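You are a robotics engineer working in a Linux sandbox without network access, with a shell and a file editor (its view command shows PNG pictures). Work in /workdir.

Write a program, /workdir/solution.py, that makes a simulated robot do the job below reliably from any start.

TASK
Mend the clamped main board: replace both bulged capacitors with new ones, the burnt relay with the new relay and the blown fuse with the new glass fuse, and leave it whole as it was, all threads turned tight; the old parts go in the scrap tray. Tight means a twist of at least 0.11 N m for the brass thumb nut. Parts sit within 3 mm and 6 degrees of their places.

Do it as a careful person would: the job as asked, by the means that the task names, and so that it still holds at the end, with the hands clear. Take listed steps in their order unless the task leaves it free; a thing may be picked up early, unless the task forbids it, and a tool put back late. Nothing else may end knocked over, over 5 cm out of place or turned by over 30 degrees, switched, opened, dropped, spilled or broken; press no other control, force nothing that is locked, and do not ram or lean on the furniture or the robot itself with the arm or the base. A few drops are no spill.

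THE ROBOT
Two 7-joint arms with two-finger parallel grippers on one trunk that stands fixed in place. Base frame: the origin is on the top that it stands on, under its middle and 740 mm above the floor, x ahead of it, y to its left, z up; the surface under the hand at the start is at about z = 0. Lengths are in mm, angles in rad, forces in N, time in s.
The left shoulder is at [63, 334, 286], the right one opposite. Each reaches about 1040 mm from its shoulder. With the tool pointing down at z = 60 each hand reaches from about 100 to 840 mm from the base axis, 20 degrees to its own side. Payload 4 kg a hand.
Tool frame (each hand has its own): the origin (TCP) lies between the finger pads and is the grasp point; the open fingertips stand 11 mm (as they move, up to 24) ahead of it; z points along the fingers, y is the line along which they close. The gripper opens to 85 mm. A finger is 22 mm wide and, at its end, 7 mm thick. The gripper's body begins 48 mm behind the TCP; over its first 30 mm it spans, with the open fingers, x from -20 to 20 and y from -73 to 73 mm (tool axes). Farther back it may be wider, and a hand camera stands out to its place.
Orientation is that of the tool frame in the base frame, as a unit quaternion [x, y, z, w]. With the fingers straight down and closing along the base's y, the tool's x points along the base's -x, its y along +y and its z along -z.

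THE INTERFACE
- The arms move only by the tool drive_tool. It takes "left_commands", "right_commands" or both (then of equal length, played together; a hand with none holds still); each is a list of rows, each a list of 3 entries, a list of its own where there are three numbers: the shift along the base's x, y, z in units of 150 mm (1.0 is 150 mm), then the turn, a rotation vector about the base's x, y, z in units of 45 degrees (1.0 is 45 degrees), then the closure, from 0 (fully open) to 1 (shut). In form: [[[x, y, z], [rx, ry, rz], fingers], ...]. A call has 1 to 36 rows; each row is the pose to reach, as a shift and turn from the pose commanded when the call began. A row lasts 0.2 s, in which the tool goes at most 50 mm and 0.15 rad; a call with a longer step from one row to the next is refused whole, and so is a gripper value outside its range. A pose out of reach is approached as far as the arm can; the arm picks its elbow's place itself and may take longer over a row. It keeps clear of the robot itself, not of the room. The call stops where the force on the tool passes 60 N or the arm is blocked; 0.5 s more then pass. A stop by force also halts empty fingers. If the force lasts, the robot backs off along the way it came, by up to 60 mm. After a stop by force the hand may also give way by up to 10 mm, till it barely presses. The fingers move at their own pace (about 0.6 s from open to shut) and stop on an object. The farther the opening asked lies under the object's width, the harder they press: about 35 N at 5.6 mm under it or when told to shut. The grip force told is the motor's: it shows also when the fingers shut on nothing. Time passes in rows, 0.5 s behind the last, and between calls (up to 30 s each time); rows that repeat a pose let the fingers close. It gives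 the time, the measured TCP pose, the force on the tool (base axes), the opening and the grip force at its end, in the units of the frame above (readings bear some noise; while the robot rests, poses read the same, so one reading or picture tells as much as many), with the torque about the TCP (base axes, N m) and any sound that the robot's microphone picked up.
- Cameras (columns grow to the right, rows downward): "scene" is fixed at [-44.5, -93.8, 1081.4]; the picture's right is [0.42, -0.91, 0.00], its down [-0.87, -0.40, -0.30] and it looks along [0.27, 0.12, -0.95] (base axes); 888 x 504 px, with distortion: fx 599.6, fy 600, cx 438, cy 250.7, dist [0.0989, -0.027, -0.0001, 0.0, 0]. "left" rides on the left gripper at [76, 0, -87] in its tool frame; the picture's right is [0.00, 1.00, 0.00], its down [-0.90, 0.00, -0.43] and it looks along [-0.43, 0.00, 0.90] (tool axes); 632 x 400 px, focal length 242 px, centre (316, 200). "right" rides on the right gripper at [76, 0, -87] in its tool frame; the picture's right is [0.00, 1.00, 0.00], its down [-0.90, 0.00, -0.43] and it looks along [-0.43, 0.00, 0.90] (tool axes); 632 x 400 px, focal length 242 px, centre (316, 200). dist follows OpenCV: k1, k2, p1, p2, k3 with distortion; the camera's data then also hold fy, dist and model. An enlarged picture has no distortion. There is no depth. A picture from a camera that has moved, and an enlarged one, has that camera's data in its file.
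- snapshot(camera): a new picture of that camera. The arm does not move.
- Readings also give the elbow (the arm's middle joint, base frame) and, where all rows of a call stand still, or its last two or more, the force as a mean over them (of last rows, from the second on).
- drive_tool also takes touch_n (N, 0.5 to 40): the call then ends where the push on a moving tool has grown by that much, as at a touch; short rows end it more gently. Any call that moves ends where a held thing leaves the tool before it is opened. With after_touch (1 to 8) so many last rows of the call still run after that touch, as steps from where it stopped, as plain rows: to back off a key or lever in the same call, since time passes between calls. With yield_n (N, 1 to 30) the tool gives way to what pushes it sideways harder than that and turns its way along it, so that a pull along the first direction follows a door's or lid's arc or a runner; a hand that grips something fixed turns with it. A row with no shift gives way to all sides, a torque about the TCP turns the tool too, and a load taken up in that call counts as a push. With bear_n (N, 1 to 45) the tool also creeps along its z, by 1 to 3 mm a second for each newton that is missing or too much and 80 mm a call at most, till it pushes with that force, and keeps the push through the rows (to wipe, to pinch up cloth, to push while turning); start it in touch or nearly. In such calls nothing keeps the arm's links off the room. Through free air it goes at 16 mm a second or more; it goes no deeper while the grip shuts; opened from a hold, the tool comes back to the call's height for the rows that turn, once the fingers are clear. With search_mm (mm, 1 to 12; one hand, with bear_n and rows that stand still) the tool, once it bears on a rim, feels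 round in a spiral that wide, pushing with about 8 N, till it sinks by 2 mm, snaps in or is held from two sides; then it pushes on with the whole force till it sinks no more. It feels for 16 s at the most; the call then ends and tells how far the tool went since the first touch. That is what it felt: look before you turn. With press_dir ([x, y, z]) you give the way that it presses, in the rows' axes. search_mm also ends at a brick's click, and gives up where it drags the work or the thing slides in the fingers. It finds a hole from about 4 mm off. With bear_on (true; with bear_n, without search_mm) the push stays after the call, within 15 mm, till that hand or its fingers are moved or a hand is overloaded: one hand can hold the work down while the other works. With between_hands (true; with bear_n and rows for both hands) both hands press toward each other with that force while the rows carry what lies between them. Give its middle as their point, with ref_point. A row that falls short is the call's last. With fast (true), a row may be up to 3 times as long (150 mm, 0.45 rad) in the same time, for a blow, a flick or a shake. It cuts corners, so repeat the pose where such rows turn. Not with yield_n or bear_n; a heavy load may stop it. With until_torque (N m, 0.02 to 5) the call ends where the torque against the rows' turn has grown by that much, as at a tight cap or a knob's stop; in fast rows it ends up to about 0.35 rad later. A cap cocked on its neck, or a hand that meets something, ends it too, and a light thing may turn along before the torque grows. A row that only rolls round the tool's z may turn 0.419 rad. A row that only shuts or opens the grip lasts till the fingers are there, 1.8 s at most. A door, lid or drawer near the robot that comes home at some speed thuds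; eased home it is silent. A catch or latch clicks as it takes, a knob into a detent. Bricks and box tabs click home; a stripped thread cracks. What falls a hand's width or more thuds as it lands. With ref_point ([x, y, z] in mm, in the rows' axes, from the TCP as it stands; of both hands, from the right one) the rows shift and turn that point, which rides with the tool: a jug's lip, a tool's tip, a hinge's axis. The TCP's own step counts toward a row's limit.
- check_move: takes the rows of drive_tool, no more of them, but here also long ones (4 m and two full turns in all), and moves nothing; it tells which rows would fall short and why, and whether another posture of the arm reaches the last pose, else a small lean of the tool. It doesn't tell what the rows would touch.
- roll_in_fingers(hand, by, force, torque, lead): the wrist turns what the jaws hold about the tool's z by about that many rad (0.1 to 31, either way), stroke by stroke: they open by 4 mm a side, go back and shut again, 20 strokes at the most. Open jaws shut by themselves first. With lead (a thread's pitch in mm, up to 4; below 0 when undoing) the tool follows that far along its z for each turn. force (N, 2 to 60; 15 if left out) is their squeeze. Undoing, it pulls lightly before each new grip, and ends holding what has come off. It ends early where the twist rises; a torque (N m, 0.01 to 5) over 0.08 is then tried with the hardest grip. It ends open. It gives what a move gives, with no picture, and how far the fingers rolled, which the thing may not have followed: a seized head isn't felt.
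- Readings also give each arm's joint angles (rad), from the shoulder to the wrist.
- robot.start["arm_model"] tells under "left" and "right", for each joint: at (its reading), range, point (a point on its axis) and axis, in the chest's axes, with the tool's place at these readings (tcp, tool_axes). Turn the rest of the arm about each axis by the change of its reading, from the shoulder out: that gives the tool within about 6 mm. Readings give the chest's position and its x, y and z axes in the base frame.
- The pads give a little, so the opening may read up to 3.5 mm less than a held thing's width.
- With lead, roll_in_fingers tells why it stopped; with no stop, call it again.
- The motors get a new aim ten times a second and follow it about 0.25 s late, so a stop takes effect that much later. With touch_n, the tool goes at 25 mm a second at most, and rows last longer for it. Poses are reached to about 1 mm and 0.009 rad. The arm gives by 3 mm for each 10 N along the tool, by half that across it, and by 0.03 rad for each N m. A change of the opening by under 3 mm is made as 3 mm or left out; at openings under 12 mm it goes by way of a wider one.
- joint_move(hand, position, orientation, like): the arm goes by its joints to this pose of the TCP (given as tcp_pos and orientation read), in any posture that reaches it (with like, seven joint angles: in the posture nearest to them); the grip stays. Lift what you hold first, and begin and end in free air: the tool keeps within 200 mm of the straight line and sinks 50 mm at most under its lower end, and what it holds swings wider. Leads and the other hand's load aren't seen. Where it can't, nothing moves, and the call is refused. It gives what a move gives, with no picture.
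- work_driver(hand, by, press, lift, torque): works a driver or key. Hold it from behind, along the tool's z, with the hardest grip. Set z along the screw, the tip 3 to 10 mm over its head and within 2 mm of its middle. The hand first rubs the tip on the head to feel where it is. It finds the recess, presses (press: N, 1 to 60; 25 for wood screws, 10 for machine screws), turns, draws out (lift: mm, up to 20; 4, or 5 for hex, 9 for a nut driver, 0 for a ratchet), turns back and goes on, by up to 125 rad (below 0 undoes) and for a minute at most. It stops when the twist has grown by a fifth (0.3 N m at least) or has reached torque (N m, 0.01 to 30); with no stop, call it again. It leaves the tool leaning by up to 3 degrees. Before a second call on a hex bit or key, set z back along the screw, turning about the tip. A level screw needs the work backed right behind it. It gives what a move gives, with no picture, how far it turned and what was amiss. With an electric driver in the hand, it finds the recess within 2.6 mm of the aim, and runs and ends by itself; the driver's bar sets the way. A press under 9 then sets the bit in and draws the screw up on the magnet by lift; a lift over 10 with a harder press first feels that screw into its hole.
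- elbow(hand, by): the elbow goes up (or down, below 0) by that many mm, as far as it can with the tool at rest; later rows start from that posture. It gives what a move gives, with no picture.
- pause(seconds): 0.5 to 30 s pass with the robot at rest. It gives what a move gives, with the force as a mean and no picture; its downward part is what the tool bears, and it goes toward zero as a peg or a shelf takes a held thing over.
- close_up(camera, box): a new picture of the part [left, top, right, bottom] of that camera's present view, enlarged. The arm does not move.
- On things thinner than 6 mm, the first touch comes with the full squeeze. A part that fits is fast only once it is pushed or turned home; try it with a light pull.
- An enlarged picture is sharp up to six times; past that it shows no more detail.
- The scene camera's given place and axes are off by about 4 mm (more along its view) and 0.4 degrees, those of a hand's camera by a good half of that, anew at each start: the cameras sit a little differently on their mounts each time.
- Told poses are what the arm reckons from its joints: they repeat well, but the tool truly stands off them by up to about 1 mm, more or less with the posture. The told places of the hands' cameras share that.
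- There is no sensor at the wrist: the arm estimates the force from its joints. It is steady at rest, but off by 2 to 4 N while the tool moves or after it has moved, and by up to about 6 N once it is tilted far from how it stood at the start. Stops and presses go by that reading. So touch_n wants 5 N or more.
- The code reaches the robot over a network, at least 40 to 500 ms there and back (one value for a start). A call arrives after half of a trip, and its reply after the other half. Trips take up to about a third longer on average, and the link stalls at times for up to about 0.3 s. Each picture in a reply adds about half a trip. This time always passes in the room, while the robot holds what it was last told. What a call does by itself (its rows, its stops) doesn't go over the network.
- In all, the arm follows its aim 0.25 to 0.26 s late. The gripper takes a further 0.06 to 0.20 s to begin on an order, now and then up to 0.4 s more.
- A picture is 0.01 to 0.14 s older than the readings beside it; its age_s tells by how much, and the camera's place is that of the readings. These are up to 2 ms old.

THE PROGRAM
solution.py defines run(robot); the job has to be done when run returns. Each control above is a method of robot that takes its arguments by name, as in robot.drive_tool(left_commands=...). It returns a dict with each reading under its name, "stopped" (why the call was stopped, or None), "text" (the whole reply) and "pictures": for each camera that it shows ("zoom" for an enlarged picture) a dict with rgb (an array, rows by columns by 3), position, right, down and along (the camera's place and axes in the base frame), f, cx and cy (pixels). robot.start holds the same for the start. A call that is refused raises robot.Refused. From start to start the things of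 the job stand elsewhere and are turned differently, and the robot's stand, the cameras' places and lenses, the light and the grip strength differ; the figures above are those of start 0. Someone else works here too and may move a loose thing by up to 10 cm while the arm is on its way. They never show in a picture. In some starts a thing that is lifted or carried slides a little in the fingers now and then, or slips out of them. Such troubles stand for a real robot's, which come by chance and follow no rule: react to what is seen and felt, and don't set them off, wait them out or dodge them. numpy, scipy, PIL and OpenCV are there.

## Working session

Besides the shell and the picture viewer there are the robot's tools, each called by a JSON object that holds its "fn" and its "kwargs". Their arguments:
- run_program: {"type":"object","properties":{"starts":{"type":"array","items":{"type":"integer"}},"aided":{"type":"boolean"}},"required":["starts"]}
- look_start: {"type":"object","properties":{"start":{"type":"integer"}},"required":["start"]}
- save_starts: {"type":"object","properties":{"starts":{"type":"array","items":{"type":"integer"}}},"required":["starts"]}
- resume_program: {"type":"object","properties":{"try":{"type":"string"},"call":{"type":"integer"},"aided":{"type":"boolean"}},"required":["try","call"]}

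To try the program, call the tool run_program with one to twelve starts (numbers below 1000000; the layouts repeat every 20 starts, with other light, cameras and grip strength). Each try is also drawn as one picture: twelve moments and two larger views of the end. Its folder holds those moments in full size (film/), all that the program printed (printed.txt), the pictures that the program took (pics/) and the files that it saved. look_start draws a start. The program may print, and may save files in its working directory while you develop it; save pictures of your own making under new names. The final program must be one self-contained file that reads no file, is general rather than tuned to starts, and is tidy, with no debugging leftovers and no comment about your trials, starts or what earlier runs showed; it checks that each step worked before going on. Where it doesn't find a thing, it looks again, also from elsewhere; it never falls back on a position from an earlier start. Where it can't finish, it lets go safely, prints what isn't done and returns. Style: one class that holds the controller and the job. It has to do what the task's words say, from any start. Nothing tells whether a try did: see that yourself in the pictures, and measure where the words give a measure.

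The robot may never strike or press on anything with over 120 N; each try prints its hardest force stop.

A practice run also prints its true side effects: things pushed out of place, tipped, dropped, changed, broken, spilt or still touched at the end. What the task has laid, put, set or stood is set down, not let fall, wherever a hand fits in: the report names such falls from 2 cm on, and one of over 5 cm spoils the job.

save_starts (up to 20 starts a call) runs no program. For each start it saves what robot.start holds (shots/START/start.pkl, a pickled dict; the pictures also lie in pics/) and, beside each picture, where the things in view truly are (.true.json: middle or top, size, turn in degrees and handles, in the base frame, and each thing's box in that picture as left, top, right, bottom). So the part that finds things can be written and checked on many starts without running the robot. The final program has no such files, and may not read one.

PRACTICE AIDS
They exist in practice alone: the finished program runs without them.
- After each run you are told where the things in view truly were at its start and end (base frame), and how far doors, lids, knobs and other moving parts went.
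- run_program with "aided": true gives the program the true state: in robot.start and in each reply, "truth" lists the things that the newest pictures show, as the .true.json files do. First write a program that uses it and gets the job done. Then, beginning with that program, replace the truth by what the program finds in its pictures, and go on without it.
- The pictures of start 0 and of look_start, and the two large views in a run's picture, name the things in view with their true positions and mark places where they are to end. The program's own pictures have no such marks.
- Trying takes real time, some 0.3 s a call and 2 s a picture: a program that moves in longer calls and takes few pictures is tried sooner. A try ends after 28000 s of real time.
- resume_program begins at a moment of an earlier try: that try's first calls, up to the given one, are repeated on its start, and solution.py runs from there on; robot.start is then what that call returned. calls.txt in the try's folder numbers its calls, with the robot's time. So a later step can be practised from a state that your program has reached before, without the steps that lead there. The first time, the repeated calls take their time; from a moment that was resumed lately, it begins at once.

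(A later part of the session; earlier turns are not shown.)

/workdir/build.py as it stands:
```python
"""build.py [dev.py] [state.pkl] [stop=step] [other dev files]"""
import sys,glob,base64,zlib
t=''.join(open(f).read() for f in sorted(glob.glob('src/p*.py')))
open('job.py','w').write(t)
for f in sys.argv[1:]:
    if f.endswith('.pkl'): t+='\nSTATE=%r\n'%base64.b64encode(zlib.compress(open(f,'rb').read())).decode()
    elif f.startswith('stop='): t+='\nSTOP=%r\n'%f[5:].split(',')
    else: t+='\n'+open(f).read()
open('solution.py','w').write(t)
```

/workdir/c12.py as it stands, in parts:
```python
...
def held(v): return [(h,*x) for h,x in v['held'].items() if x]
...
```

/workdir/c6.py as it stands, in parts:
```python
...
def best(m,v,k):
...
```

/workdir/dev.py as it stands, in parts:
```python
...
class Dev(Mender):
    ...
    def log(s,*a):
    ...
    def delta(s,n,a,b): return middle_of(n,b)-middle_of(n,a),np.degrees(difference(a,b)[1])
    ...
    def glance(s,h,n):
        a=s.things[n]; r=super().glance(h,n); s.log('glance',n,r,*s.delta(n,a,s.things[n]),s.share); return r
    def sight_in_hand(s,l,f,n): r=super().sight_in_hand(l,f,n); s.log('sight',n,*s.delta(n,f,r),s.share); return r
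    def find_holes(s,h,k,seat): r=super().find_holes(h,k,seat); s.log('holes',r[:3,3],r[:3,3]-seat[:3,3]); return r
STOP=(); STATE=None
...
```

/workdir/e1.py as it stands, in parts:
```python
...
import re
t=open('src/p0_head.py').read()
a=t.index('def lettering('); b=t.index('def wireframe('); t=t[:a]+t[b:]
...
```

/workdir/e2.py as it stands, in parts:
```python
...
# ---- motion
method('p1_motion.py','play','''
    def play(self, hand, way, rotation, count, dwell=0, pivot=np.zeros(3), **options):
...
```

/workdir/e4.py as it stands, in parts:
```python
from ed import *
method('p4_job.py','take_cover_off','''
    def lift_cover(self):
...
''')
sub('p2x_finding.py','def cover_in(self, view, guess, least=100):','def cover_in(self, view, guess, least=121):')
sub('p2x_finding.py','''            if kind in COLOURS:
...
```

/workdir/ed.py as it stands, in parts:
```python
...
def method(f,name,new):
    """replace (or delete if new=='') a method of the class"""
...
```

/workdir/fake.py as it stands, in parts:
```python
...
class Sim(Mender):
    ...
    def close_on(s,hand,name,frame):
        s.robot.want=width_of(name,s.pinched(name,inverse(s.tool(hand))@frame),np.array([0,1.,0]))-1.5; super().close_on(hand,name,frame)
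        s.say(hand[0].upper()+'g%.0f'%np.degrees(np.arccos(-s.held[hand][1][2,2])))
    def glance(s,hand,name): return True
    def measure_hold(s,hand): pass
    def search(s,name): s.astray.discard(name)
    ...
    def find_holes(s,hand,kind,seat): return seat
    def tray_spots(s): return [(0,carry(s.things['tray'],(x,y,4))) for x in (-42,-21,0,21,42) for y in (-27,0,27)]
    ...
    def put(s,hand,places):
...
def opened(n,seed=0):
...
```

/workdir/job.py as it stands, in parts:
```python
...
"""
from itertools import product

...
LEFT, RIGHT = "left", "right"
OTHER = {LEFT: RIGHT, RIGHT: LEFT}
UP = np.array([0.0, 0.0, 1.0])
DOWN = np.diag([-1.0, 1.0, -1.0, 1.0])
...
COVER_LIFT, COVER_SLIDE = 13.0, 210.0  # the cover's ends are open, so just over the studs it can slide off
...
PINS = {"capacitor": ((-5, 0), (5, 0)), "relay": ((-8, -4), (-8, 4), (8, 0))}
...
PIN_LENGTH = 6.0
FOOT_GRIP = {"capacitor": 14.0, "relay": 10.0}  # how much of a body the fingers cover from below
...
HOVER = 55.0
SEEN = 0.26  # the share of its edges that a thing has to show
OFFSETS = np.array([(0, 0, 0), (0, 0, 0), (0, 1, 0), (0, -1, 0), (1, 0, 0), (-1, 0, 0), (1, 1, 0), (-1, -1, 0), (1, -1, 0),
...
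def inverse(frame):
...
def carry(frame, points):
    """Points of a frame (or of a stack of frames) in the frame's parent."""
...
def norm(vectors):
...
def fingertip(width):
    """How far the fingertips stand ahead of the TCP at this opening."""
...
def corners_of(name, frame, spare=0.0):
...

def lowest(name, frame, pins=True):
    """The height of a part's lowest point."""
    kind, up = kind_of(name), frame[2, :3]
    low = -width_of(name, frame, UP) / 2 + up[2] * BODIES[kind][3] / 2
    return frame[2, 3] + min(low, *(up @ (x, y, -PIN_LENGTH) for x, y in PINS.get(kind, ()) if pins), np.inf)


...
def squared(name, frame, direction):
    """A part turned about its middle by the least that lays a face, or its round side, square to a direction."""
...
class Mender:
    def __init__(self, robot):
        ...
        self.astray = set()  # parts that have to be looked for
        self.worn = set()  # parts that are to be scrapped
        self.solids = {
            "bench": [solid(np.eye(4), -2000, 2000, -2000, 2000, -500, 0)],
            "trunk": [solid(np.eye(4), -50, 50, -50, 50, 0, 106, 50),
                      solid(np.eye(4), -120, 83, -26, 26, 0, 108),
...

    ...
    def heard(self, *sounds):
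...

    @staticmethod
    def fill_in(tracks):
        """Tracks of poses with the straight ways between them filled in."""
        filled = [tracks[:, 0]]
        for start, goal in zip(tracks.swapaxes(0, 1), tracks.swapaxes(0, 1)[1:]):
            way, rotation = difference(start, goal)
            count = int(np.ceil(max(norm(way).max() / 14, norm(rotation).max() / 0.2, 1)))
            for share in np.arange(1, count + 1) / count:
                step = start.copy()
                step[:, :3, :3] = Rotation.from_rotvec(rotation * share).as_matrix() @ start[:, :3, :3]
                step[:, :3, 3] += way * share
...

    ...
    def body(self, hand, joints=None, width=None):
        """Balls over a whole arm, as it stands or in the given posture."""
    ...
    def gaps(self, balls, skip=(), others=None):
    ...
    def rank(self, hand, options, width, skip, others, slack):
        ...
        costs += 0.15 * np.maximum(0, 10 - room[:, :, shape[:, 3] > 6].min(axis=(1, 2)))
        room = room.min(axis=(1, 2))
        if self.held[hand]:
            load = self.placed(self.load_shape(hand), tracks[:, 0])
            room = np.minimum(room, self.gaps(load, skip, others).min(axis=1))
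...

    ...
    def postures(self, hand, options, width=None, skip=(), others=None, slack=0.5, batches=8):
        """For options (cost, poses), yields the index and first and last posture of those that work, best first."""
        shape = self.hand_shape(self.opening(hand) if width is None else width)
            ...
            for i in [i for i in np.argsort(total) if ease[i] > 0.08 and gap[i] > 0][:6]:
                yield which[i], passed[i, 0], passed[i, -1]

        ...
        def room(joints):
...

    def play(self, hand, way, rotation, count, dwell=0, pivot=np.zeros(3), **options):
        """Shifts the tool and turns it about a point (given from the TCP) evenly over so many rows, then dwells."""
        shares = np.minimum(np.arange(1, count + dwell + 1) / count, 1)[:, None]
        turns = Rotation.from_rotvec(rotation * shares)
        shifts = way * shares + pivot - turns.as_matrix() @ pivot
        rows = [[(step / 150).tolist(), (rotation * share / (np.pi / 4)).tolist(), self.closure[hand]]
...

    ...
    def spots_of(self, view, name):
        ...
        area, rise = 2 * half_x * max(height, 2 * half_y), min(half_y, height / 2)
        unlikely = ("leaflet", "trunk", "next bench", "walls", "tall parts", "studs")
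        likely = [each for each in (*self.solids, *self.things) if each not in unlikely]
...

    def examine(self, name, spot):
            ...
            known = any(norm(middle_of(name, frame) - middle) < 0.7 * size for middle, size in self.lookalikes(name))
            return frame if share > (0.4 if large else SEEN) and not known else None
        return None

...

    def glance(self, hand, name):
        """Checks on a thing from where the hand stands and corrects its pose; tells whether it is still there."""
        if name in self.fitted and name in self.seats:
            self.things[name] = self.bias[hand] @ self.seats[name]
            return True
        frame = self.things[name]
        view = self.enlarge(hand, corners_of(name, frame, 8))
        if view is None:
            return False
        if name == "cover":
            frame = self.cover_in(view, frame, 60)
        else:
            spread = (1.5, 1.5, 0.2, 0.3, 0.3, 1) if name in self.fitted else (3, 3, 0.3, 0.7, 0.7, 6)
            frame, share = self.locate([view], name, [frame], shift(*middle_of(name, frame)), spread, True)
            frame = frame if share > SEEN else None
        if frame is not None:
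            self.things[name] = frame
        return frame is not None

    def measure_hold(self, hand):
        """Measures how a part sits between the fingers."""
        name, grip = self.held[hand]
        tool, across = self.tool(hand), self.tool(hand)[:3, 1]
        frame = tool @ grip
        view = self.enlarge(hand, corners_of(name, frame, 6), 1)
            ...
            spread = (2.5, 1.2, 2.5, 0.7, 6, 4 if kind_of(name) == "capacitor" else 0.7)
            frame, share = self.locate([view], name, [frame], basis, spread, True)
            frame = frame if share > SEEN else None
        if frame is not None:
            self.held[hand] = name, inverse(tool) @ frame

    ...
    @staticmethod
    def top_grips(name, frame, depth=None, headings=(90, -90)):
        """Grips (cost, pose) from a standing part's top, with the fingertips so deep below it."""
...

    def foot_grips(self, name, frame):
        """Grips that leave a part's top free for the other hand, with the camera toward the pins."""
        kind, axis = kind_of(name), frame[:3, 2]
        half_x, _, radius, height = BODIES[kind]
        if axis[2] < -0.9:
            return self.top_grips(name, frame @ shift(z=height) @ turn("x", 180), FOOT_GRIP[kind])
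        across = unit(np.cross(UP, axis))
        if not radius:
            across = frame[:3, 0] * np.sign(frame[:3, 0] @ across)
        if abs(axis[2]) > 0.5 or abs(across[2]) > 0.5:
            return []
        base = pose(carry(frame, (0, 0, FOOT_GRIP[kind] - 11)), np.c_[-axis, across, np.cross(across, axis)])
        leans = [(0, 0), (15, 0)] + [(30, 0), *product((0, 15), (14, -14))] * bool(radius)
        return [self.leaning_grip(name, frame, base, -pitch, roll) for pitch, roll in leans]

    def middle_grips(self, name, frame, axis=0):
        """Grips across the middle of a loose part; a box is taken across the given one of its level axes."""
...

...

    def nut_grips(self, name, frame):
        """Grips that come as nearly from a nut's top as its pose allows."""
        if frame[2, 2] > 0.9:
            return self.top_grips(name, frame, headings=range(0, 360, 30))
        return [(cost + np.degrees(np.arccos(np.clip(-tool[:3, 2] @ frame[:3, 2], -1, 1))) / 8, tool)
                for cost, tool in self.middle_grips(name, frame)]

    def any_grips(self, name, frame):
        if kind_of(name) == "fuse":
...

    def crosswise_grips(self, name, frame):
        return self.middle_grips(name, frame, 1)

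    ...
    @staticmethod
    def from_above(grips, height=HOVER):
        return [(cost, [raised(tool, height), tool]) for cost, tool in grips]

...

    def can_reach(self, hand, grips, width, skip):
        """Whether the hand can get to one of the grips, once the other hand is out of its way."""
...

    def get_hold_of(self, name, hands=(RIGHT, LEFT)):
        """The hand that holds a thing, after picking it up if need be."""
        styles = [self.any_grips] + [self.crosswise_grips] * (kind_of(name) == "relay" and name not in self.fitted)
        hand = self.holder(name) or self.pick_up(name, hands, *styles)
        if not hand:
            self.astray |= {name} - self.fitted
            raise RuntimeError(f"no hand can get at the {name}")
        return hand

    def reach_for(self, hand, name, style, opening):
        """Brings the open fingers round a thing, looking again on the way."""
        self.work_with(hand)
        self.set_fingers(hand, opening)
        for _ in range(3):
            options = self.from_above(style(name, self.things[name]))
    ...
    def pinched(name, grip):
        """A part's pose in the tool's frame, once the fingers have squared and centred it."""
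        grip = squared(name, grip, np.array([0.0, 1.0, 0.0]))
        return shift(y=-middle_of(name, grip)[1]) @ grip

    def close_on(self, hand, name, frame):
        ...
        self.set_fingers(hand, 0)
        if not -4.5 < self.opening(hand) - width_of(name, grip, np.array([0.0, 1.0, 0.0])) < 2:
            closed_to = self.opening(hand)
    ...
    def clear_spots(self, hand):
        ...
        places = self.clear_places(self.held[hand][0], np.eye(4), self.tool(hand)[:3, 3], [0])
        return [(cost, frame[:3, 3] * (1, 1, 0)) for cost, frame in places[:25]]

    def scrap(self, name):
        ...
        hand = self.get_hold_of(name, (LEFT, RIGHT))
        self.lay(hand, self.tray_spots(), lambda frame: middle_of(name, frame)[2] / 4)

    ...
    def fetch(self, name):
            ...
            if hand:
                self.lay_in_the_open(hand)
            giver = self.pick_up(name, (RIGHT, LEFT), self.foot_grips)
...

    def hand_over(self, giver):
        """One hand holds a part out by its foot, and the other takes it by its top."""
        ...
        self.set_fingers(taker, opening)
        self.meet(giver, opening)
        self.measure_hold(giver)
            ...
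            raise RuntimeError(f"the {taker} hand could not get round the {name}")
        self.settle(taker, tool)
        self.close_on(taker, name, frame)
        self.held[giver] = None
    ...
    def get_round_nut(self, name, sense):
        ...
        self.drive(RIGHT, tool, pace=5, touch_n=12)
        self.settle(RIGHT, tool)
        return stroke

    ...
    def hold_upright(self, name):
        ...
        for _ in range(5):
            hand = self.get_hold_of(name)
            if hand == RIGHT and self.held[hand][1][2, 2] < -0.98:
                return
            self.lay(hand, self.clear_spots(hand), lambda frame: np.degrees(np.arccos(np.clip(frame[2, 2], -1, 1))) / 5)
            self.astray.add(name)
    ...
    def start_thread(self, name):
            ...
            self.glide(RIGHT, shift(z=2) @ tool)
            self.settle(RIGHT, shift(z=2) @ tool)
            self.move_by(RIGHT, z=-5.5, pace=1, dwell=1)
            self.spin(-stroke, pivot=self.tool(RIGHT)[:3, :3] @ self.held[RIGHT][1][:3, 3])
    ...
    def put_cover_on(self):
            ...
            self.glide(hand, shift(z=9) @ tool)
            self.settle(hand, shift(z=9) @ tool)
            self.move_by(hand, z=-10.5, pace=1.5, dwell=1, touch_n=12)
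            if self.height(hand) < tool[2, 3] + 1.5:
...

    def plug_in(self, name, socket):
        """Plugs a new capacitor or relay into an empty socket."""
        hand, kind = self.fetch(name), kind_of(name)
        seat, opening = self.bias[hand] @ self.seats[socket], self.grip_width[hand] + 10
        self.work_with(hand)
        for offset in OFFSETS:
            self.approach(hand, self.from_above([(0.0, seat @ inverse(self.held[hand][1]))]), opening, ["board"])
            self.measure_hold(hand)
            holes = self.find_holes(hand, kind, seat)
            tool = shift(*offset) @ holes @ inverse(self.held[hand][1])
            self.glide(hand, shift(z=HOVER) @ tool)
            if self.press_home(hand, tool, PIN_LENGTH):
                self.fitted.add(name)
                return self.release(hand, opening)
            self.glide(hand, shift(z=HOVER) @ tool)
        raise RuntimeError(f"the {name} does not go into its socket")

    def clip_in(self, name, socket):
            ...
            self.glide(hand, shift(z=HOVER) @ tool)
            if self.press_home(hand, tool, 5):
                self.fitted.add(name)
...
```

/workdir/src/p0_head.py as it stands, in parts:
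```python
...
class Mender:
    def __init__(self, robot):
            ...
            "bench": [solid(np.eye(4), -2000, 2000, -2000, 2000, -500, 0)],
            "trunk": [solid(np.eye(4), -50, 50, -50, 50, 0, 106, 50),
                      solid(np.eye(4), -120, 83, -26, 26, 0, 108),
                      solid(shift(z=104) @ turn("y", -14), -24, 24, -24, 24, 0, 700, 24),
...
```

View /workdir/v/a.png

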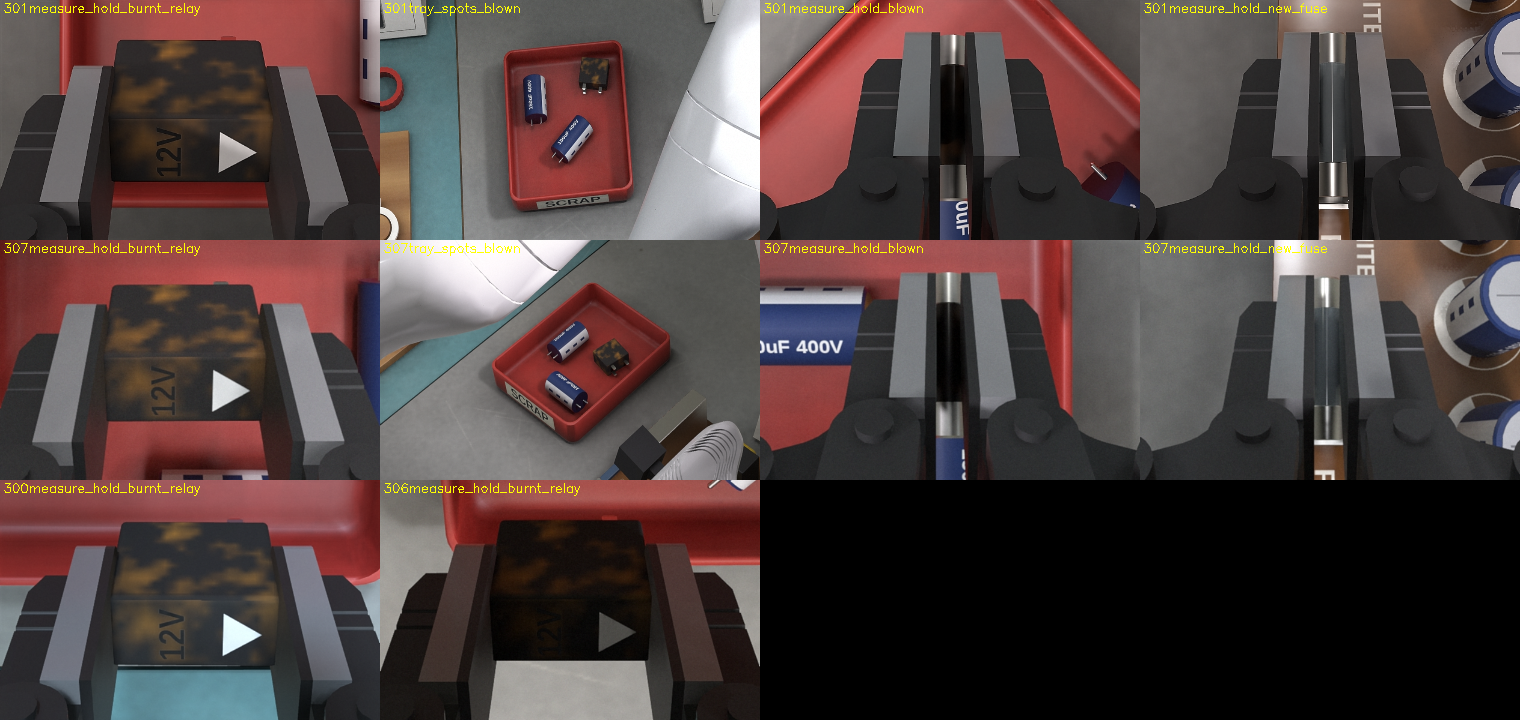

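```bash
cd /workdir && export OMP_NUM_THREADS=1 && python3 - <<'EOF'
from ed import *
sub('p0_head.py','''            "trunk": [solid(np.eye(4), -50, 50, -50, 50, 0, 106, 50),
                      solid(np.eye(4), -120, 83, -26, 26, 0, 108),''','''            "trunk": [solid(np.eye(4), -50, 50, -50, 50, 0, 80, 50),
                      solid(np.eye(4), -120, 83, -26, 26, 66, 108),''')
EOF
python3 build.py; cat > g4.py <<'EOF'
from fake import *
from st import blame
def dense(m,name,frame):
    half_x,_,radius,h=BODIES[kind_of(name)]; out=[]
    side=unit(np.cross(UP,frame[:3,2])); ax=unit(frame[:3,2]*(1,1,0))
    for ia,a0 in enumerate((side,ax)):
      for sg,yaw,pitch,roll,off,up in product((1,-1),(0,15,-15),(0,20,-20,40,-40,55,-55),(0,10,-10),(0,8,-8,15,-15),(0,5)):
        across=sg*turn('z',yaw)[:3,:3]@a0; ahead=unit(np.cross(UP,across))
        mid=middle_of(name,frame)-3*ia*ax
        base=pose(mid+off*ahead+up*UP,np.c_[ahead,across,np.cross(ahead,across)])
        c,t=m.leaning_grip(name,frame,base,pitch,roll)
        w=width_of(name,frame,across)+6*ia
        out.append((c+abs(yaw)/8+abs(off)/6+up/2+3*ia,t,w,(ia,sg,yaw,pitch,roll,off,up)))
    return out
for n,name in [(0,2),(2,2),(5,0),(8,0),(8,2),(9,2),(10,2),(11,2),(13,2),(18,0),(6,2),(6,0)]:
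    m=opened(n); name=NEW_PARTS[name]; F=m.things[name]; G=dense(m,name,F); t0=time.time(); res=[]
    for hand in OTHER:
        col=m.body(OTHER[hand])[:5]; best=None
        for w in sorted({round(g[2]) for g in G}):
            sub=[g for g in G if round(g[2])==w]
            opts=[(g[0]+k*.5,[hv,g[1]]) for g in sub for k,hv in enumerate((raised(g[1],55),g[1]@shift(z=-55)))]
            u=m.rank(hand,opts,w+6,[name],col,.5)[0]
            r=next(m.postures(hand,[opts[i] for i in u],w+6,[name],col,batches=4),None) if len(u) else None
            if r and (best is None or opts[u[r[0]]][0]<best[0]): best=(round(opts[u[r[0]]][0],1),sub[u[r[0]]//2][3],int(u[r[0]]%2),len(u))
        res.append((hand[0],best))
    print(n,name[:6],(middle_of(name,F)-m.board[:3,3])[:2].round(),res,round(time.time()-t0),flush=True)
EOF
timeout 570 python3 g4.py
```

```text
0 new re [ -43. -164.] [('l', (2.4, (0, -1, 0, -20, 10, 0, 0), 0, 84)), ('r', (5.6, (0, 1, -15, -20, -10, -8, 0), 0, 18))] 10
2 new re [ -91. -138.] [('l', (4.9, (0, 1, 0, -20, 10, -15, 0), 0, 8)), ('r', (5.4, (1, -1, 0, -20, 10, 0, 0), 0, 33))] 10
5 first  [  70. -213.] [('l', (3.8, (0, 1, 0, 20, -10, -8, 0), 0, 40)), ('r', (3.8, (0, -1, 0, -20, 10, 8, 0), 0, 36))] 11
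8 first  [ -86. -108.] [('l', (4.4, (1, -1, 0, 0, -10, 0, 0), 0, 92)), ('r', (4.3, (1, 1, 0, 0, 0, -8, 0), 0, 54))] 9
8 new re [177. -97.] [('l', (4.4, (1, -1, 0, 0, -10, 0, 0), 0, 62)), ('r', (4.4, (1, 1, 0, 0, 10, 0, 0), 0, 62))] 11
9 new re [-108.   -6.] [('l', (4.5, (1, 1, 0, 20, 0, 0, 0), 1, 20)), ('r', (4.5, (1, 1, 0, 20, 0, 0, 0), 1, 20))] 6
10 new re [172. -98.] [('l', (1.4, (0, 1, 0, 0, -10, 0, 0), 0, 30)), ('r', (1.4, (0, 1, 0, 0, -10, 0, 0), 0, 30))] 5
11 new re [-135.  -68.] [('l', (2.8, (0, -1, 0, -20, 0, 8, 0), 1, 100)), ('r', (2.8, (0, -1, 0, -20, 0, 8, 0), 1, 65))] 5
13 new re [ -47. -154.] [('l', (6.8, (0, 1, -15, -20, 10, 15, 0), 0, 16)), ('r', (9.3, (1, 1, 15, 0, 10, 15, 0), 1, 8))] 4
18 first  [ -79. -128.] [('l', (4.3, (1, 1, 0, 0, 0, 8, 0), 0, 110)), ('r', (4.3, (1, -1, 0, 0, 0, -8, 0), 0, 110))] 4
6 new re [  52. -183.] [('l', (1.4, (0, 1, 0, 0, 10, 0, 0), 0, 204)), ('r', (1.4, (0, 1, 0, 0, 10, 0, 0), 0, 118))] 7
6 first  [   3. -184.] [('l', (1.0, (0, -1, 0, -20, 0, 0, 0), 0, 299)), ('r', (1.0, (0, -1, 0, -20, 0, 0, 0), 0, 346))] 6
```

```bash
cd /workdir && for s in 016_start301 016_start307 017_start321; do echo == $s; grep -E "press_home/clip_in|hold new fuse|release/clip" runs/$s/log.txt | sed 's/ \+/ /g; s/\[ /[/g' | cut -c1-170 | tail -12; done; python3 lg.py 016_start305 40 70 | cut -c1-160 | grep -E "relay"; python3 lg.py 016_start307 0 900 "TROUBLE|STOP" | cut -c1-250 | grep -v "torque asked"
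```

```text
== 016_start301
[677 t=1310 r=2121] hold new fuse mid [-8.59 0. 20.81] d [0.07 0. 0.07] [-0. 0. -0.] 0.45
[684 t=1328 r=2151] hold new fuse mid [-8.45 -0. 20.95] d [0.14 -0. 0.14] [-0. -0. -0.] 0.45
[686 t=1330 r=2155] d l 2 press_home/clip_in [239.9 121.4 74.1] F [-4.4 2. -1.1] Tz -0.39 op 6.0 
[687 t=1332 r=2158] d l 6 press_home/clip_in [240.8 121.2 70. ] F [-1.4 4. 3.1] Tz -0.51 op 6.0 
[688 t=1334 r=2161] d l 8 press_home/clip_in [240.7 120.5 67.5] F [-2.5 2.4 5.9] Tz -0.42 op 6.0 heard: snap
[689 t=1336 r=2164] d l 7 press_home/clip_in [240.7 120.3 66.4] F [-2.3 3.2 12.5] Tz -0.33 op 6.0 
[690 t=1338 r=2166] d l 5 press_home/clip_in [240.7 120.3 66.2] F [-2.9 1.9 18.4] Tz -0.33 op 6.0 
[691 t=1339 r=2168] d l 1 press_home/clip_in [240.7 120.4 66.5] F [-1.4 1.1 1. ] Tz -0.38 op 6.0 
[693 t=1342 r=2172] d l 3 release/clip_in [240.2 120.6 121.5] F [-4.4 2.7 -2. ] Tz -0.39 op 14.7 
== 016_start307
[666 t=1391 r=2267] hold new fuse mid [-8.59 0. 20.95] d [-0.28 0. -0.28] [-0. 0. -0.] 0.56
[669 t=1400 r=2285] hold new fuse mid [-9.37 -0. 20.17] d [-0.78 -0. -0.78] [-0. -0. -0.] 0.56
[671 t=1403 r=2289] d l 2 press_home/clip_in [239.6 171.8 73.6] F [-1. -2. 3.3] Tz -0.22 op 6.5 stops so far: 1
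[672 t=1405 r=2292] d l 6 press_home/clip_in [240.1 171.6 70.2] F [-1.4 -1.1 5.9] Tz -0.14 op 6.5 stops so far: 1
[673 t=1408 r=2296] d l 8 press_home/clip_in [240.1 171.3 67.5] F [0.4 -2.9 9.4] Tz -0.22 op 6.5 heard: snap stops so far: 1
[674 t=1410 r=2300] d l 8 press_home/clip_in [240.1 171.2 66.4] F [-1.4 -1.9 17. ] Tz -0.2 op 6.5 stops so far: 1
[675 t=1412 r=2302] d l 5 press_home/clip_in [240. 171.1 66.2] F [-1.1 -2.2 22.9] Tz -0.15 op 6.1 stops so far: 1
[676 t=1413 r=2304] d l 1 press_home/clip_in [240. 171.3 66.5] F [0.9 -3.1 4.3] Tz -0.27 op 6.1 stops so far: 1
[678 t=1415 r=2307] d l 3 release/clip_in [237.9 171.4 121.6] F [-1.1 -0.8 1.6] Tz -0.36 op 15.0 stops so far: 1
== 017_start321
63 t136 best new relay 2 [416.29 54.23 52.36] 0.27
63 t136 FOUND new relay [414.46 50.96 48.78] z [-0.32 0.08 0.94] x [0.07 -0.99 0.11]
153 t440 j r 0 approach/put [377.9 -132.6 69.9] F [0.6 -0.3 1.4] Tz 0.12 op 0.0 STOP stopped (right hand): the held thing left the tool; the commanded pose is now the measured one
153 t440 TROUBLE RuntimeError('the right nut slipped out of the right hand') take_nut_off/put_aside/put/approach/travel/<genexpr>/swing/check_hold
229 t583 TROUBLE RuntimeError('the tray is nowhere to be seen') scrap/tray_spots/search/search
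254 t653 j l 0 meet/hand_over [299.7 351.7 1236.8] F [-1.5 -2.2 -4.2] Tz 0.18 op 34.3 STOP stopped (left hand): the arm was blocked; the commanded pose is now the measured one stops so far: 1
254 t653 TROUBLE RuntimeError('the left arm was held up: stopped (left hand): the arm was blocked; the commanded pose is now the measured one') plug_in/fetch/hand_over/meet/travel/<genexpr>/swing
273 t693 TROUBLE RuntimeError('the first new cap is no longer where it was') plug_in/fetch/pick_up/take/reach_for
610 t1306 TROUBLE RuntimeError('the new relay does not go into its socket') plug_in
```

```bash
cd /workdir && export OMP_NUM_THREADS=1 && cp -r src src_old6 && python3 - <<'EOF'
from ed import *
import re
# ---- head
sub('p0_head.py','from itertools import product','from functools import partial\nfrom itertools import islice, product')
sub('p0_head.py','''def lowest(name, frame, pins=True):
    """The height of a part's lowest point."""
    kind, up = kind_of(name), frame[2, :3]
    low = -width_of(name, frame, UP) / 2 + up[2] * BODIES[kind][3] / 2
    return frame[2, 3] + min(low, *(up @ (x, y, -PIN_LENGTH) for x, y in PINS.get(kind, ()) if pins), np.inf)
''','''def extent(name, frame, direction, pins=True):
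    """Where a part begins and ends along a direction."""
    middle, half = direction @ middle_of(name, frame), width_of(name, frame, direction) / 2
    tips = [direction @ carry(frame, (x, y, -PIN_LENGTH)) for x, y in PINS.get(kind_of(name), ()) if pins]
    return np.array([min([middle - half, *tips]), max([middle + half, *tips])])


def lowest(name, frame, pins=True):
    return extent(name, frame, UP, pins)[0]
''')
sub('p0_head.py','''UP = np.array([0.0, 0.0, 1.0])''','''ACROSS, UP = np.eye(3)[1:]  # in a tool's frame the fingers close along the first''')
sub('p0_head.py','''            "bench": [solid(np.eye(4), -2000, 2000, -2000, 2000, -500, 0)],''','''            "bench": [solid(np.eye(4), -2000, 2000, -2000, 2000, -500, 0)],
            "headroom": [solid(np.eye(4), -2000, 2000, -2000, 2000, 950, 2000)],''')
sub('p0_head.py','''SEEN = 0.26  # the share of its edges that a thing has to show''','''SEEN, GLIMPSED = 0.26, 0.15  # the share of its edges that a thing has to show in the open, and between the fingers''')
sub('p0_head.py','''        self.worn = set()  # parts that are to be scrapped
''','''        self.worn = set()  # parts that are to be scrapped
        self.missed = {}  # where a hand's camera last failed to make each part out
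''')
# ---- motion
method('p1_motion.py','settle','')
sub('p1_motion.py','''        room = room.min(axis=(1, 2))
        if self.held[hand]:''','''        room = room.min(axis=(1, 2))
        costs += np.maximum(0, 2.2 - room)
        if self.held[hand]:''')
sub('p1_motion.py','''yields the index and first and last posture of those that work, best first."""''','''yields the index, first posture and whole cost of those that work, best first."""''')
sub('p1_motion.py','yield which[i], passed[i, 0], passed[i, -1]','yield which[i], passed[i, 0], total[i]')
sub('p1_motion.py','''pivot=np.zeros(3), **options):
        """Shifts the tool and turns it about a point (given from the TCP) evenly over so many rows, then dwells."""''','''pivot=np.zeros(3), sway=0.0, **options):
        """Shifts the tool and turns it about a point (given from the TCP) evenly over so many rows, then dwells.

        Sway is a further shift for each row.
        """''')
sub('p1_motion.py','shifts = way * shares + pivot - turns.as_matrix() @ pivot','shifts = way * shares + pivot - turns.as_matrix() @ pivot + sway')
# ---- finding
sub('p2x_finding.py','''            frame, share = self.locate([view], name, [frame], basis, spread, True)
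            frame = frame if share > SEEN else None
        if frame is not None:
            self.held[hand] = name, inverse(tool) @ frame''','''            frame, share = self.locate([view], name, [frame], basis, spread, True)
            frame = frame if share > GLIMPSED else None
        if frame is not None:
            self.held[hand] = name, inverse(self.aim[hand]) @ frame''')
sub('p2x_finding.py','''"""Measures how a part sits between the fingers."""''','''"""Measures how a part sits between the fingers, as against the pose that the hand is told to hold."""''')
sub('p2x_finding.py','''            return frame if share > (0.4 if large else SEEN) and not known else None''','''            buried = self.gaps(np.r_[middle_of(name, frame), 0][None], self.things)[0] < -2
            return frame if share > (0.4 if large else SEEN) and not known and not buried else None''')
sub('p2x_finding.py','''unlikely = ("leaflet", "trunk",''','''unlikely = ("headroom", "leaflet", "trunk",''')
# ---- handling
method('p3_handling.py','foot_grips','''
    def foot_grips(self, name, frame):
        """Grips that leave a part's top free for the other hand, with the camera toward the pins."""
        kind, axis = kind_of(name), frame[:3, 2]
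        _, _, radius, height = BODIES[kind]
        if axis[2] < -0.9:
            return self.top_grips(name, frame @ shift(z=height) @ turn("x", 180), FOOT_GRIP[kind])
        across = unit(np.cross(UP, axis))
        if not radius:
            across = max(np.vstack([frame[:3, :2].T, -frame[:3, :2].T]), key=lambda side: side @ across)
        if abs(axis[2]) > 0.5 or abs(across[2]) > 0.5:
            return []
        base = pose(carry(frame, (0, 0, FOOT_GRIP[kind] - 11)), np.c_[-axis, across, np.cross(across, axis)])
        leans = [(0, 0), (15, 0)] + [(30, 0), *product((0, 15), (14, -14))] * bool(radius)
        return [self.leaning_grip(name, frame, base, -pitch, roll) for pitch, roll in leans]
''')
method('p3_handling.py','middle_grips','''
    def loose_grips(self, name, frame, skew=0):
        """All firm grips on a loose part that close square to its length, or so many degrees off that."""
        half_x, half_y, radius, height = BODIES[kind_of(name)]
        standing = abs(frame[2, 2]) > 0.7
        length = unit(frame[:3, 0 if standing else 2] * (1, 1, 0))
        core = carry(frame, list(product(*(np.linspace(radius - half, half - radius, 5) for half in (half_x, half_y)),
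                                         np.linspace(0, height, 9))))
        sides = product(range(0, 360, 30), [0]) if standing and radius else product((90, -90), (0, 8, -8, 15, -15))
        askew = 3 * np.abs(np.sin(np.radians([skew, 2 * skew]))).sum()
        grips = []
        for heading, slide in sides:
            across = turn("z", heading + skew)[:3, :3] @ length
            ahead, middle = np.cross(UP, across), middle_of(name, frame)
            middle += slide * ahead + (extent(name, frame, across).mean() - middle @ across) * across
            for pitch, roll in product((0, 20, -20, 40, -40, 55, -55), (0, 10, -10)):
                cost, tool = self.leaning_grip(name, frame, pose(middle, np.c_[ahead, across, -UP]), pitch, roll)
                x, _, z = carry(inverse(tool), core).T
                covered = np.mean((np.abs(x) < 11) & (z < fingertip(width_of(name, frame, across)) - 2))
                if covered > 0.23:
                    grips.append((cost + askew + abs(slide) / 8 + 0.3 / covered, tool))
        return grips
''')
method('p3_handling.py','nut_grips','''
    def nut_grips(self, name, frame):
        """Grips on a fallen nut, the better the more nearly they come from its top."""
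        return [(cost + np.degrees(np.arccos(np.clip(-tool[:3, 2] @ frame[:3, 2], -1, 1))) / 8, tool)
                for cost, tool in self.loose_grips(name, frame)]
''')
method('p3_handling.py','any_grips','''
    def styles_for(self, name, frame):
        """The styles of grip that suit a thing as it stands or lies. A style lists grips for a name and a pose."""
        kind, upright = kind_of(name), frame[2, 2] > 0.9
        if kind == "fuse":
            return [self.fuse_grips]
        if kind == "nut":
            return [partial(self.top_grips, headings=range(0, 360, 30))] * upright + [self.nut_grips]
        skews = () if name in self.fitted or kind == "cover" else (0, 15, -15, 90, 75, 105)
        return [self.top_grips] * upright + [partial(self.loose_grips, skew=skew) for skew in skews]
''')
method('p3_handling.py','crosswise_grips','')
method('p3_handling.py','from_above','''
    @staticmethod
    def from_above(grips):
        return [(cost, [raised(tool, HOVER), tool]) for cost, tool in grips]

    def ways_in(self, name, grips):
        """Options to come to grips from above, or, on a loose part, also along slanting fingers."""
        return self.from_above(grips) + [(cost + 1, [tool @ shift(z=-HOVER), tool]) for cost, tool in grips
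                                         if tool[2, 2] > -0.97 and name not in self.fitted]
''')
method('p3_handling.py','can_reach','''
    def effort(self, hand, options, width, skip):
        """The cost of the best option, once the other hand is out of the way; infinite if none is in reach."""
        column = self.body(OTHER[hand])[:5]
        return next((cost for _, _, cost in self.postures(hand, options, width, skip, column, batches=4)), np.inf)

    def best_grip(self, name, frame, hands, styles):
        """The hand, style and opening that serve best to take a thing in this pose, or None; earlier hands go first."""
        least, best = np.inf, None
        for style in styles:
            grips = style(name, frame)
            for margin, hand in product((9, 6) if kind_of(name) == "fuse" else (12, 6), hands):
                extra = 1.5 * (margin == 6) + 2.5 * hands.index(hand)
                worthy = [(cost + extra, tool) for cost, tool in grips if cost + extra < least - 2]
                if worthy:
                    opening = np.ptp(extent(name, frame, unit(worthy[0][1][:3, 1] * (1, 1, 0)))) + margin
                    cost = self.effort(hand, self.ways_in(name, worthy), opening, self.may_brush(name))
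                    if cost < least:
                        least, best = cost, (hand, style, opening)
        return best
''')
method('p3_handling.py','pick_up','''
    def pick_up(self, name, hands, styles=None):
        """Takes a thing with one of the hands; returns that hand, or None if no grip is in reach."""
        if name in self.astray:
            self.search(name)
        frame = self.things[name]
        best = self.best_grip(name, frame, hands, styles or self.styles_for(name, frame))
        if best:
            self.take(name, *best)
        return best and best[0]
''')
method('p3_handling.py','get_hold_of','''
    def get_hold_of(self, name, hands=(RIGHT, LEFT)):
        """Gets a thing into one of the hands and returns that hand. The other may first have to lay it within reach."""
        helpers = [hand for hand in OTHER if hand not in hands]
        for _ in range(3):
            hand = self.holder(name) or self.pick_up(name, hands) or self.pick_up(name, helpers)
            if hand in hands:
                return hand
            if not hand:
                break
            self.lay_in_the_open(hand, hands)
        self.astray |= {name} - self.fitted
        raise RuntimeError(f"no hand can get at the {name}")
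''')
method('p3_handling.py','reach_for','''
    def reach_for(self, name, hand, style, opening):
        """Brings the open fingers round a thing, looking again on the way; returns the way back."""
        skip = self.may_brush(name)
        self.work_with(hand)
        self.set_fingers(hand, opening)
        for _ in range(3):
            planned = self.approach(hand, self.ways_in(name, style(name, self.things[name])), skip=skip)
            self.glance(hand, name)
            options = [(cost + self.apart(poses[1], planned[1]) / 4, poses)
                       for cost, poses in self.ways_in(name, style(name, self.things[name]))
                       if max(map(self.apart, poses, planned)) < 8]
            for index in self.rank(hand, options, None, skip, None, -0.5)[0][:1]:
                hover, tool = options[index][1]
                back = hover[:3, 3] - tool[:3, 3]
                self.glide(hand, hover)
                self.glide(hand, shift(*back * 0.45) @ tool)
                self.drive(hand, tool, pace=5, touch_n=12)
                if not self.now["stopped"]:
                    return back
                self.drive(hand, hover, pace=10)
        self.astray |= {name} - self.fitted
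        raise RuntimeError(f"the {hand} hand could not get round the {name}")
''')
sub('p3_handling.py','''        grip = squared(name, grip, np.array([0.0, 1.0, 0.0]))
        return shift(y=-middle_of(name, grip)[1]) @ grip''','''        grip = squared(name, grip, ACROSS)
        return shift(y=-extent(name, grip, ACROSS).mean()) @ grip''')
sub('p3_handling.py','''        if not -4.5 < self.opening(hand) - width_of(name, grip, np.array([0.0, 1.0, 0.0])) < 2:''','''        if not width_of(name, grip, ACROSS) - 4.5 < self.opening(hand) < np.ptp(extent(name, grip, ACROSS)) + 2:''')
method('p3_handling.py','take','''
    def take(self, name, hand, style, opening):
        """Picks a thing up, or pulls it out, and measures how it sits in the fingers."""
        back = self.reach_for(name, hand, style, opening)
        self.close_on(hand, name, self.things[name])
        self.fitted.discard(name)
        self.move_by(hand, *COVER_LIFT * unit(back), pace=3.5)
        if name != "cover":
            self.glide(hand, shift(*back - COVER_LIFT * unit(back)) @ self.aim[hand])
            self.measure_hold(hand)
''')
method('p3_handling.py','lay','''
    def layings(self, hand, spots, fault):
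        """Places (cost, pose) for the held part on the spots (cost, point), at each slant of the hand; the best first."""
        name, grip = self.held[hand]
        places = []
        for heading, slant, roll in product(range(0, 360, 45), range(0, 61, 10), (0, 180)):
            tool = turn("z", heading) @ turn("y", slant) @ turn("z", roll) @ DOWN
            tips = carry(tool, [(x, 0, fingertip(self.grip_width[hand])) for x in (-11, 11)])
            floor = min(lowest(name, tool @ grip) - 0.8, tips[:, 2].min() - 2.2)
            frame = shift(*-middle_of(name, tool @ grip)[:2], -floor) @ tool @ grip
            flaw = fault(frame)
            places += [(cost + flaw, shift(*spot) @ frame) for cost, spot in spots]
        return sorted(places, key=lambda place: place[0])
''')
sub('p3_handling.py','places[:25]]','places[:60]]')
sub('p3_handling.py','''        self.lay(hand, self.tray_spots(), lambda frame: middle_of(name, frame)[2] / 4)''','''        self.put(hand, self.layings(hand, self.tray_spots(), lambda frame: middle_of(name, frame)[2] / 4))''')
method('p3_handling.py','fetch','''
    def fetch(self, name, seat):
        """Gets a new part, held by its top, into a hand that can bring it to its seat; returns that hand."""
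        def serves(hand, tool):
            options = self.from_above([(0.0, tool)])
            return self.effort(hand, options, 2 * BODIES[kind_of(name)][0] + 10, ["board", name]) < np.inf

        headings = {hand: [heading for heading in (90, -90) if serves(hand, self.top_grips(name, seat, [heading])[0][1])]
                    for hand in OTHER}
        givers = [hand for hand in (RIGHT, LEFT) if headings[OTHER[hand]]]
        for _ in range(5):
            hand = self.holder(name)
            if hand and self.held[hand][1][2, 2] < -0.95 and serves(hand, seat @ inverse(self.held[hand][1])):
                return hand
            if hand:
                self.lay_in_the_open(hand, givers, [self.foot_grips])
            giver = self.pick_up(name, givers, [self.foot_grips])
            if giver:
                self.hand_over(giver, headings[OTHER[giver]])
            else:
                self.get_hold_of(name)
        raise RuntimeError(f"no hand gets the {name} by its top")
''')
method('p3_handling.py','lay_in_the_open','''
    def lay_in_the_open(self, hand, takers, styles=None):
        """Lays the held part flat where one of the takers can grip it in one of the styles."""
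        name, grip = self.held[hand]
        places = self.layings(hand, self.clear_spots(hand), lambda frame: middle_of(name, frame)[2] / 2 + 8 * abs(frame[2, 2]))
        options = self.from_above([(cost, frame @ inverse(grip)) for cost, frame in places[:1500]])
        good = []
        for index in self.rank(hand, options, self.grip_width[hand] + 12, (), self.body(OTHER[hand])[:5], 2)[0][:150]:
            flat = squared(name, places[index][1], UP)
            flat = shift(z=-lowest(name, flat)) @ flat
            grips = [min((styles or self.styles_for(name, flat))[0](name, flat), key=lambda each: each[0], default=None)]
            if grips[0] and any(self.effort(taker, self.from_above(grips), 40, [name]) < 7 for taker in takers):
                good.append(places[index])
            if len(good) == 12:
                break
        self.put(hand, good)
        self.astray.add(name)
''')
sub('p3_handling.py','def top_grips(name, frame, depth=None, headings=(90, -90)):','def top_grips(name, frame, headings=(90, -90), depth=None):')
sub('p3_handling.py','turn("x", 180), FOOT_GRIP[kind])','turn("x", 180), depth=FOOT_GRIP[kind])')
sub('p3_handling.py','def hand_over(self, giver):','def hand_over(self, giver, headings):')
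sub('p3_handling.py','self.meet(giver, opening)','self.meet(giver, opening, headings)')
sub('p3_handling.py','''        self.settle(taker, tool)
''','')
method('p3_handling.py','meet','''
    def meet(self, giver, opening, headings):
        """Brings both hands to a place where one can take the other's part; low down if possible."""
        (name, grip), taker = self.held[giver], OTHER[giver]
        slant, here = np.degrees(np.arccos(grip[2, 2])), self.tool(giver)[:3, 3]
        spots = [(cost, *frame[:2, 3], z) for cost, frame in self.clear_places(name, np.eye(4), here, [0])[:80]
                 for z in (75, 110, 150, 200)]
        spots += [(3.0, *carry(self.board, (x, y, z))) for x, y, z in product((0, 60), (-200, -100, 0), (170, 230))] * 3
        givings, takings = [], []
        for _ in range(2000):
            cost, x, y, z = spots[self.random.integers(len(spots))]
            lean = self.random.uniform(-20, 20) - (180 - slant) / 2
            tool = turn("z", self.random.uniform(0, 360)) @ turn("x", self.random.normal(0, 12)) @ turn("y", lean) @ DOWN
            tool = shift(*((x, y, z) - middle_of(name, tool @ grip))) @ tool
            top = self.top_grips(name, tool @ grip, [self.random.choice(headings)])[0][1]
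            givings.append((cost + z / 40 + self.random.exponential(1), [tool, tool @ shift(z=-HOVER)]))
            takings.append((0.0, [top @ shift(z=-HOVER), top]))
        usable = self.rank(taker, takings, opening, (), self.body(giver)[:5], 3)[0]
        tried = set()
        for index, giving, _ in self.postures(giver, [givings[i] for i in usable], opening, slack=10, batches=30):
            if index in tried:
                continue
            tried.add(index)
            body = self.body(giver, giving)
            for _, taking, _ in self.postures(taker, [takings[usable[index]]], opening, (), body[body[:, 3] > 12], 3):
                if self.travel(giver, giving) and self.travel(taker, taking):
                    return
                break
        raise RuntimeError(f"the hands find no place to pass the {name}")
''')
# ---- job
sub('p4_job.py','''        self.settle(RIGHT, tool)
''','')
sub('p4_job.py','''            self.settle(RIGHT, shift(z=2) @ tool)
''','')
sub('p4_job.py','''            self.settle(hand, shift(z=9) @ tool)
''','')
sub('p4_job.py','''            self.lay(hand, self.clear_spots(hand), lambda frame: np.degrees(np.arccos(np.clip(frame[2, 2], -1, 1))) / 5)''','''            self.put(hand, self.layings(hand, self.clear_spots(hand)[:25],
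                                        lambda frame: np.degrees(np.arccos(np.clip(frame[2, 2], -1, 1))) / 5))''')
sub('p4_job.py','''            hand = self.get_hold_of(name)
            if hand == RIGHT and self.held[hand][1][2, 2] < -0.98:''','''            hand = self.get_hold_of(name, [RIGHT])
            if self.held[hand][1][2, 2] < -0.98:''')
method('p4_job.py','press_home','''
    def press_home(self, hand, tool, wiggle):
        """Pushes the held part down to where the tool has this pose; tells whether it snapped in.

        While the push is still light, the hand wiggles along the line on which it closes, so that pins find their holes.
        """
        widths = np.interp(np.arange(30), (0, 15, 24, 27), (wiggle, wiggle, wiggle / 2, 0))
        sway = np.outer(widths * np.sin(np.arange(1, 31) * np.pi / 5), unit(tool[:3, 1] * (1, 1, 0)))
        self.glide(hand, shift(z=8) @ tool)
        self.move_by(hand, z=-4, pace=1)
        self.play(hand, -3.5 * UP, np.zeros(3), 28, 2, sway=sway)
        snapped = self.heard("snap")
        for push in (5.5, 7.0, 8.5):
            if push > 6 and self.height(hand) > tool[2, 3] + 3.3 or push > 8 and snapped:
                break
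            self.move_by(hand, z=self.height(hand) - push - self.aim[hand][2, 3], pace=0.7, dwell=2)
            snapped |= self.heard("snap")
        self.move_by(hand, z=self.height(hand) - self.aim[hand][2, 3])
        return snapped
''')
method('p4_job.py','plug_in','''
    def plug_in(self, name, socket):
        """Plugs a new capacitor or relay into an empty socket."""
        hand, kind = self.fetch(name, self.seats[socket]), kind_of(name)
        seat, opening = self.bias[hand] @ self.seats[socket], self.grip_width[hand] + 10
        self.work_with(hand)
        for aside in (0, 0, 0.8, -0.8, 0, 1.5, -1.5):
            self.approach(hand, self.from_above([(0.0, seat @ inverse(self.held[hand][1]))]), opening, ["board"])
            self.measure_hold(hand)
            tool = self.find_holes(hand, kind, seat) @ shift(y=aside) @ inverse(self.held[hand][1])
            self.glide(hand, shift(z=HOVER) @ tool)
            if self.press_home(hand, tool, 2.2):
                self.fitted.add(name)
                return self.release(hand, opening)
            self.glide(hand, shift(z=HOVER) @ tool)
        raise RuntimeError(f"the {name} does not go into its socket")
''')
sub('p4_job.py','self.press_home(hand, tool, 5)','self.press_home(hand, tool, 0)')
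method('p2x_finding.py','glance','''
    def glance(self, hand, name):
        """Checks on a thing from where the hand stands and corrects its pose.

        A thing that doesn't show has to be looked for, unless that has just found it here and the view is merely poor.
        """
        frame = self.things[name]
        if name in self.fitted and name in self.seats:
            self.things[name] = self.bias[hand] @ self.seats[name]
            return
        view, seen = self.enlarge(hand, corners_of(name, frame, 8)), None
        if view and name == "cover":
            seen = self.cover_in(view, frame, 60)
        elif view:
            spread = (1.5, 1.5, 0.2, 0.3, 0.3, 1) if name in self.fitted else (3, 3, 0.3, 0.7, 0.7, 6)
            seen, share = self.locate([view], name, [frame], shift(*middle_of(name, frame)), spread, True)
            seen = seen if share > SEEN else None
        if seen is not None:
            self.things[name] = seen
        elif norm(middle_of(name, frame) - self.missed.get(name, np.inf)) > 5:
            self.missed[name] = middle_of(name, frame)
            self.astray.add(name)
            raise RuntimeError(f"the {name} is no longer where it was")
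''')
t=open('dev.py').read()
t=t.replace("a=s.things[n]; r=super().glance(h,n); s.log('glance',n,r,*s.delta(n,a,s.things[n]),s.share); return r","a=s.things[n]\n        try: super().glance(h,n)\n        finally: s.log('glance',n,*s.delta(n,a,s.things[n]),s.share)")
open('dev.py','w').write(t)
t=open('fake.py').read()
t=t.replace("s.robot.want=width_of(name,s.pinched(name,inverse(s.tool(hand))@frame),np.array([0,1.,0]))-1.5;","s.robot.want=np.ptp(extent(name,s.pinched(name,inverse(s.tool(hand))@frame),ACROSS))-1.5;").replace("np.arccos(-s.held[hand][1][2,2])","np.arccos(np.clip(-s.held[hand][1][2,2],-1,1))")
open('fake.py','w').write(t)
EOF
python3 build.py; grep -n "settle\|any_grips\|middle_grips\|can_reach\|self.lay(" job.py; rm v/open*.pkl; (timeout 570 python3 fake.py 'range(0,20,2)' > o1.txt 2>&1 & timeout 570 python3 fake.py 'range(1,20,2)' > o2.txt 2>&1; wait); sort -n -s o1.txt o2.txt | cut -c1-200
```

```text
Traceback (most recent call last):
  File "/workdir/fake.py", line 92, in <module>
    for n in eval(sys.argv[1]): trial(n,int(sys.argv[2]) if len(sys.argv)>2 else 0,'-f' in sys.argv)
                                ~~~~~^^^^^^^^^^^^^^^^^^^^^^^^^^^^^^^^^^^^^^^^^^^^^^^^^^^^^^^^^^^^^^^
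  File "/workdir/fake.py", line 84, in trial
    m=opened(n,seed); olds=[s+' capacitor' for s in np.random.default_rng(seed+n).permutation(['left','middle','right'])[:2]]
  File "/workdir/fake.py", line 81, in opened
    step(m,m.take_cover_off); pickle.dump((m.things,m.fitted,m.robot.q),open(fn,'wb'))
    ~~~~^^^^^^^^^^^^^^^^^^^^
  File "/workdir/fake.py", line 68, in step
    try: fn(*a); ok=True; break
         ~~^^^^
  File "/workdir/job.py", line 1980, in take_cover_off
    if self.lift_cover():
       ~~~~~~~~~~~~~~~^^
  File "/workdir/job.py", line 1968, in lift_cover
    self.get_hold_of("cover", [RIGHT])
    ~~~~~~~~~~~~~~~~^^^^^^^^^^^^^^^^^^
  File "/workdir/job.py", line 1550, in get_hold_of
    hand = self.holder(name) or self.pick_up(name, hands) or self.pick_up(name, helpers)
                                ~~~~~~~~~~~~^^^^^^^^^^^^^
  File "/workdir/job.py", line 1541, in pick_up
    best = self.best_grip(name, frame, hands, styles or self.styles_for(name, frame))
                                                        ~~~~~~~~~~~~~~~^^^^^^^^^^^^^
  File "/workdir/job.py", line 1479, in styles_for
    return [self.top_grips] * upright + [partial(self.loose_grips, skew=skew) for skew in skews]
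           ~~~~~~~~~~~~~~~~~^~~~~~~~~
TypeError: can't multiply sequence by non-int of type 'numpy.bool'
Traceback (most recent call last):
  File "/workdir/fake.py", line 92, in <module>
    for n in eval(sys.argv[1]): trial(n,int(sys.argv[2]) if len(sys.argv)>2 else 0,'-f' in sys.argv)
                                ~~~~~^^^^^^^^^^^^^^^^^^^^^^^^^^^^^^^^^^^^^^^^^^^^^^^^^^^^^^^^^^^^^^^
  File "/workdir/fake.py", line 84, in trial
    m=opened(n,seed); olds=[s+' capacitor' for s in np.random.default_rng(seed+n).permutation(['left','middle','right'])[:2]]
  File "/workdir/fake.py", line 81, in opened
    step(m,m.take_cover_off); pickle.dump((m.things,m.fitted,m.robot.q),open(fn,'wb'))
    ~~~~^^^^^^^^^^^^^^^^^^^^
  File "/workdir/fake.py", line 68, in step
    try: fn(*a); ok=True; break
         ~~^^^^
  File "/workdir/job.py", line 1980, in take_cover_off
    if self.lift_cover():
       ~~~~~~~~~~~~~~~^^
  File "/workdir/job.py", line 1968, in lift_cover
    self.get_hold_of("cover", [RIGHT])
    ~~~~~~~~~~~~~~~~^^^^^^^^^^^^^^^^^^
  File "/workdir/job.py", line 1550, in get_hold_of
    hand = self.holder(name) or self.pick_up(name, hands) or self.pick_up(name, helpers)
                                ~~~~~~~~~~~~^^^^^^^^^^^^^
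  File "/workdir/job.py", line 1541, in pick_up
    best = self.best_grip(name, frame, hands, styles or self.styles_for(name, frame))
                                                        ~~~~~~~~~~~~~~~^^^^^^^^^^^^^
  File "/workdir/job.py", line 1479, in styles_for
    return [self.top_grips] * upright + [partial(self.loose_grips, skew=skew) for skew in skews]
           ~~~~~~~~~~~~~~~~~^~~~~~~~~
TypeError: can't multiply sequence by non-int of type 'numpy.bool'
```

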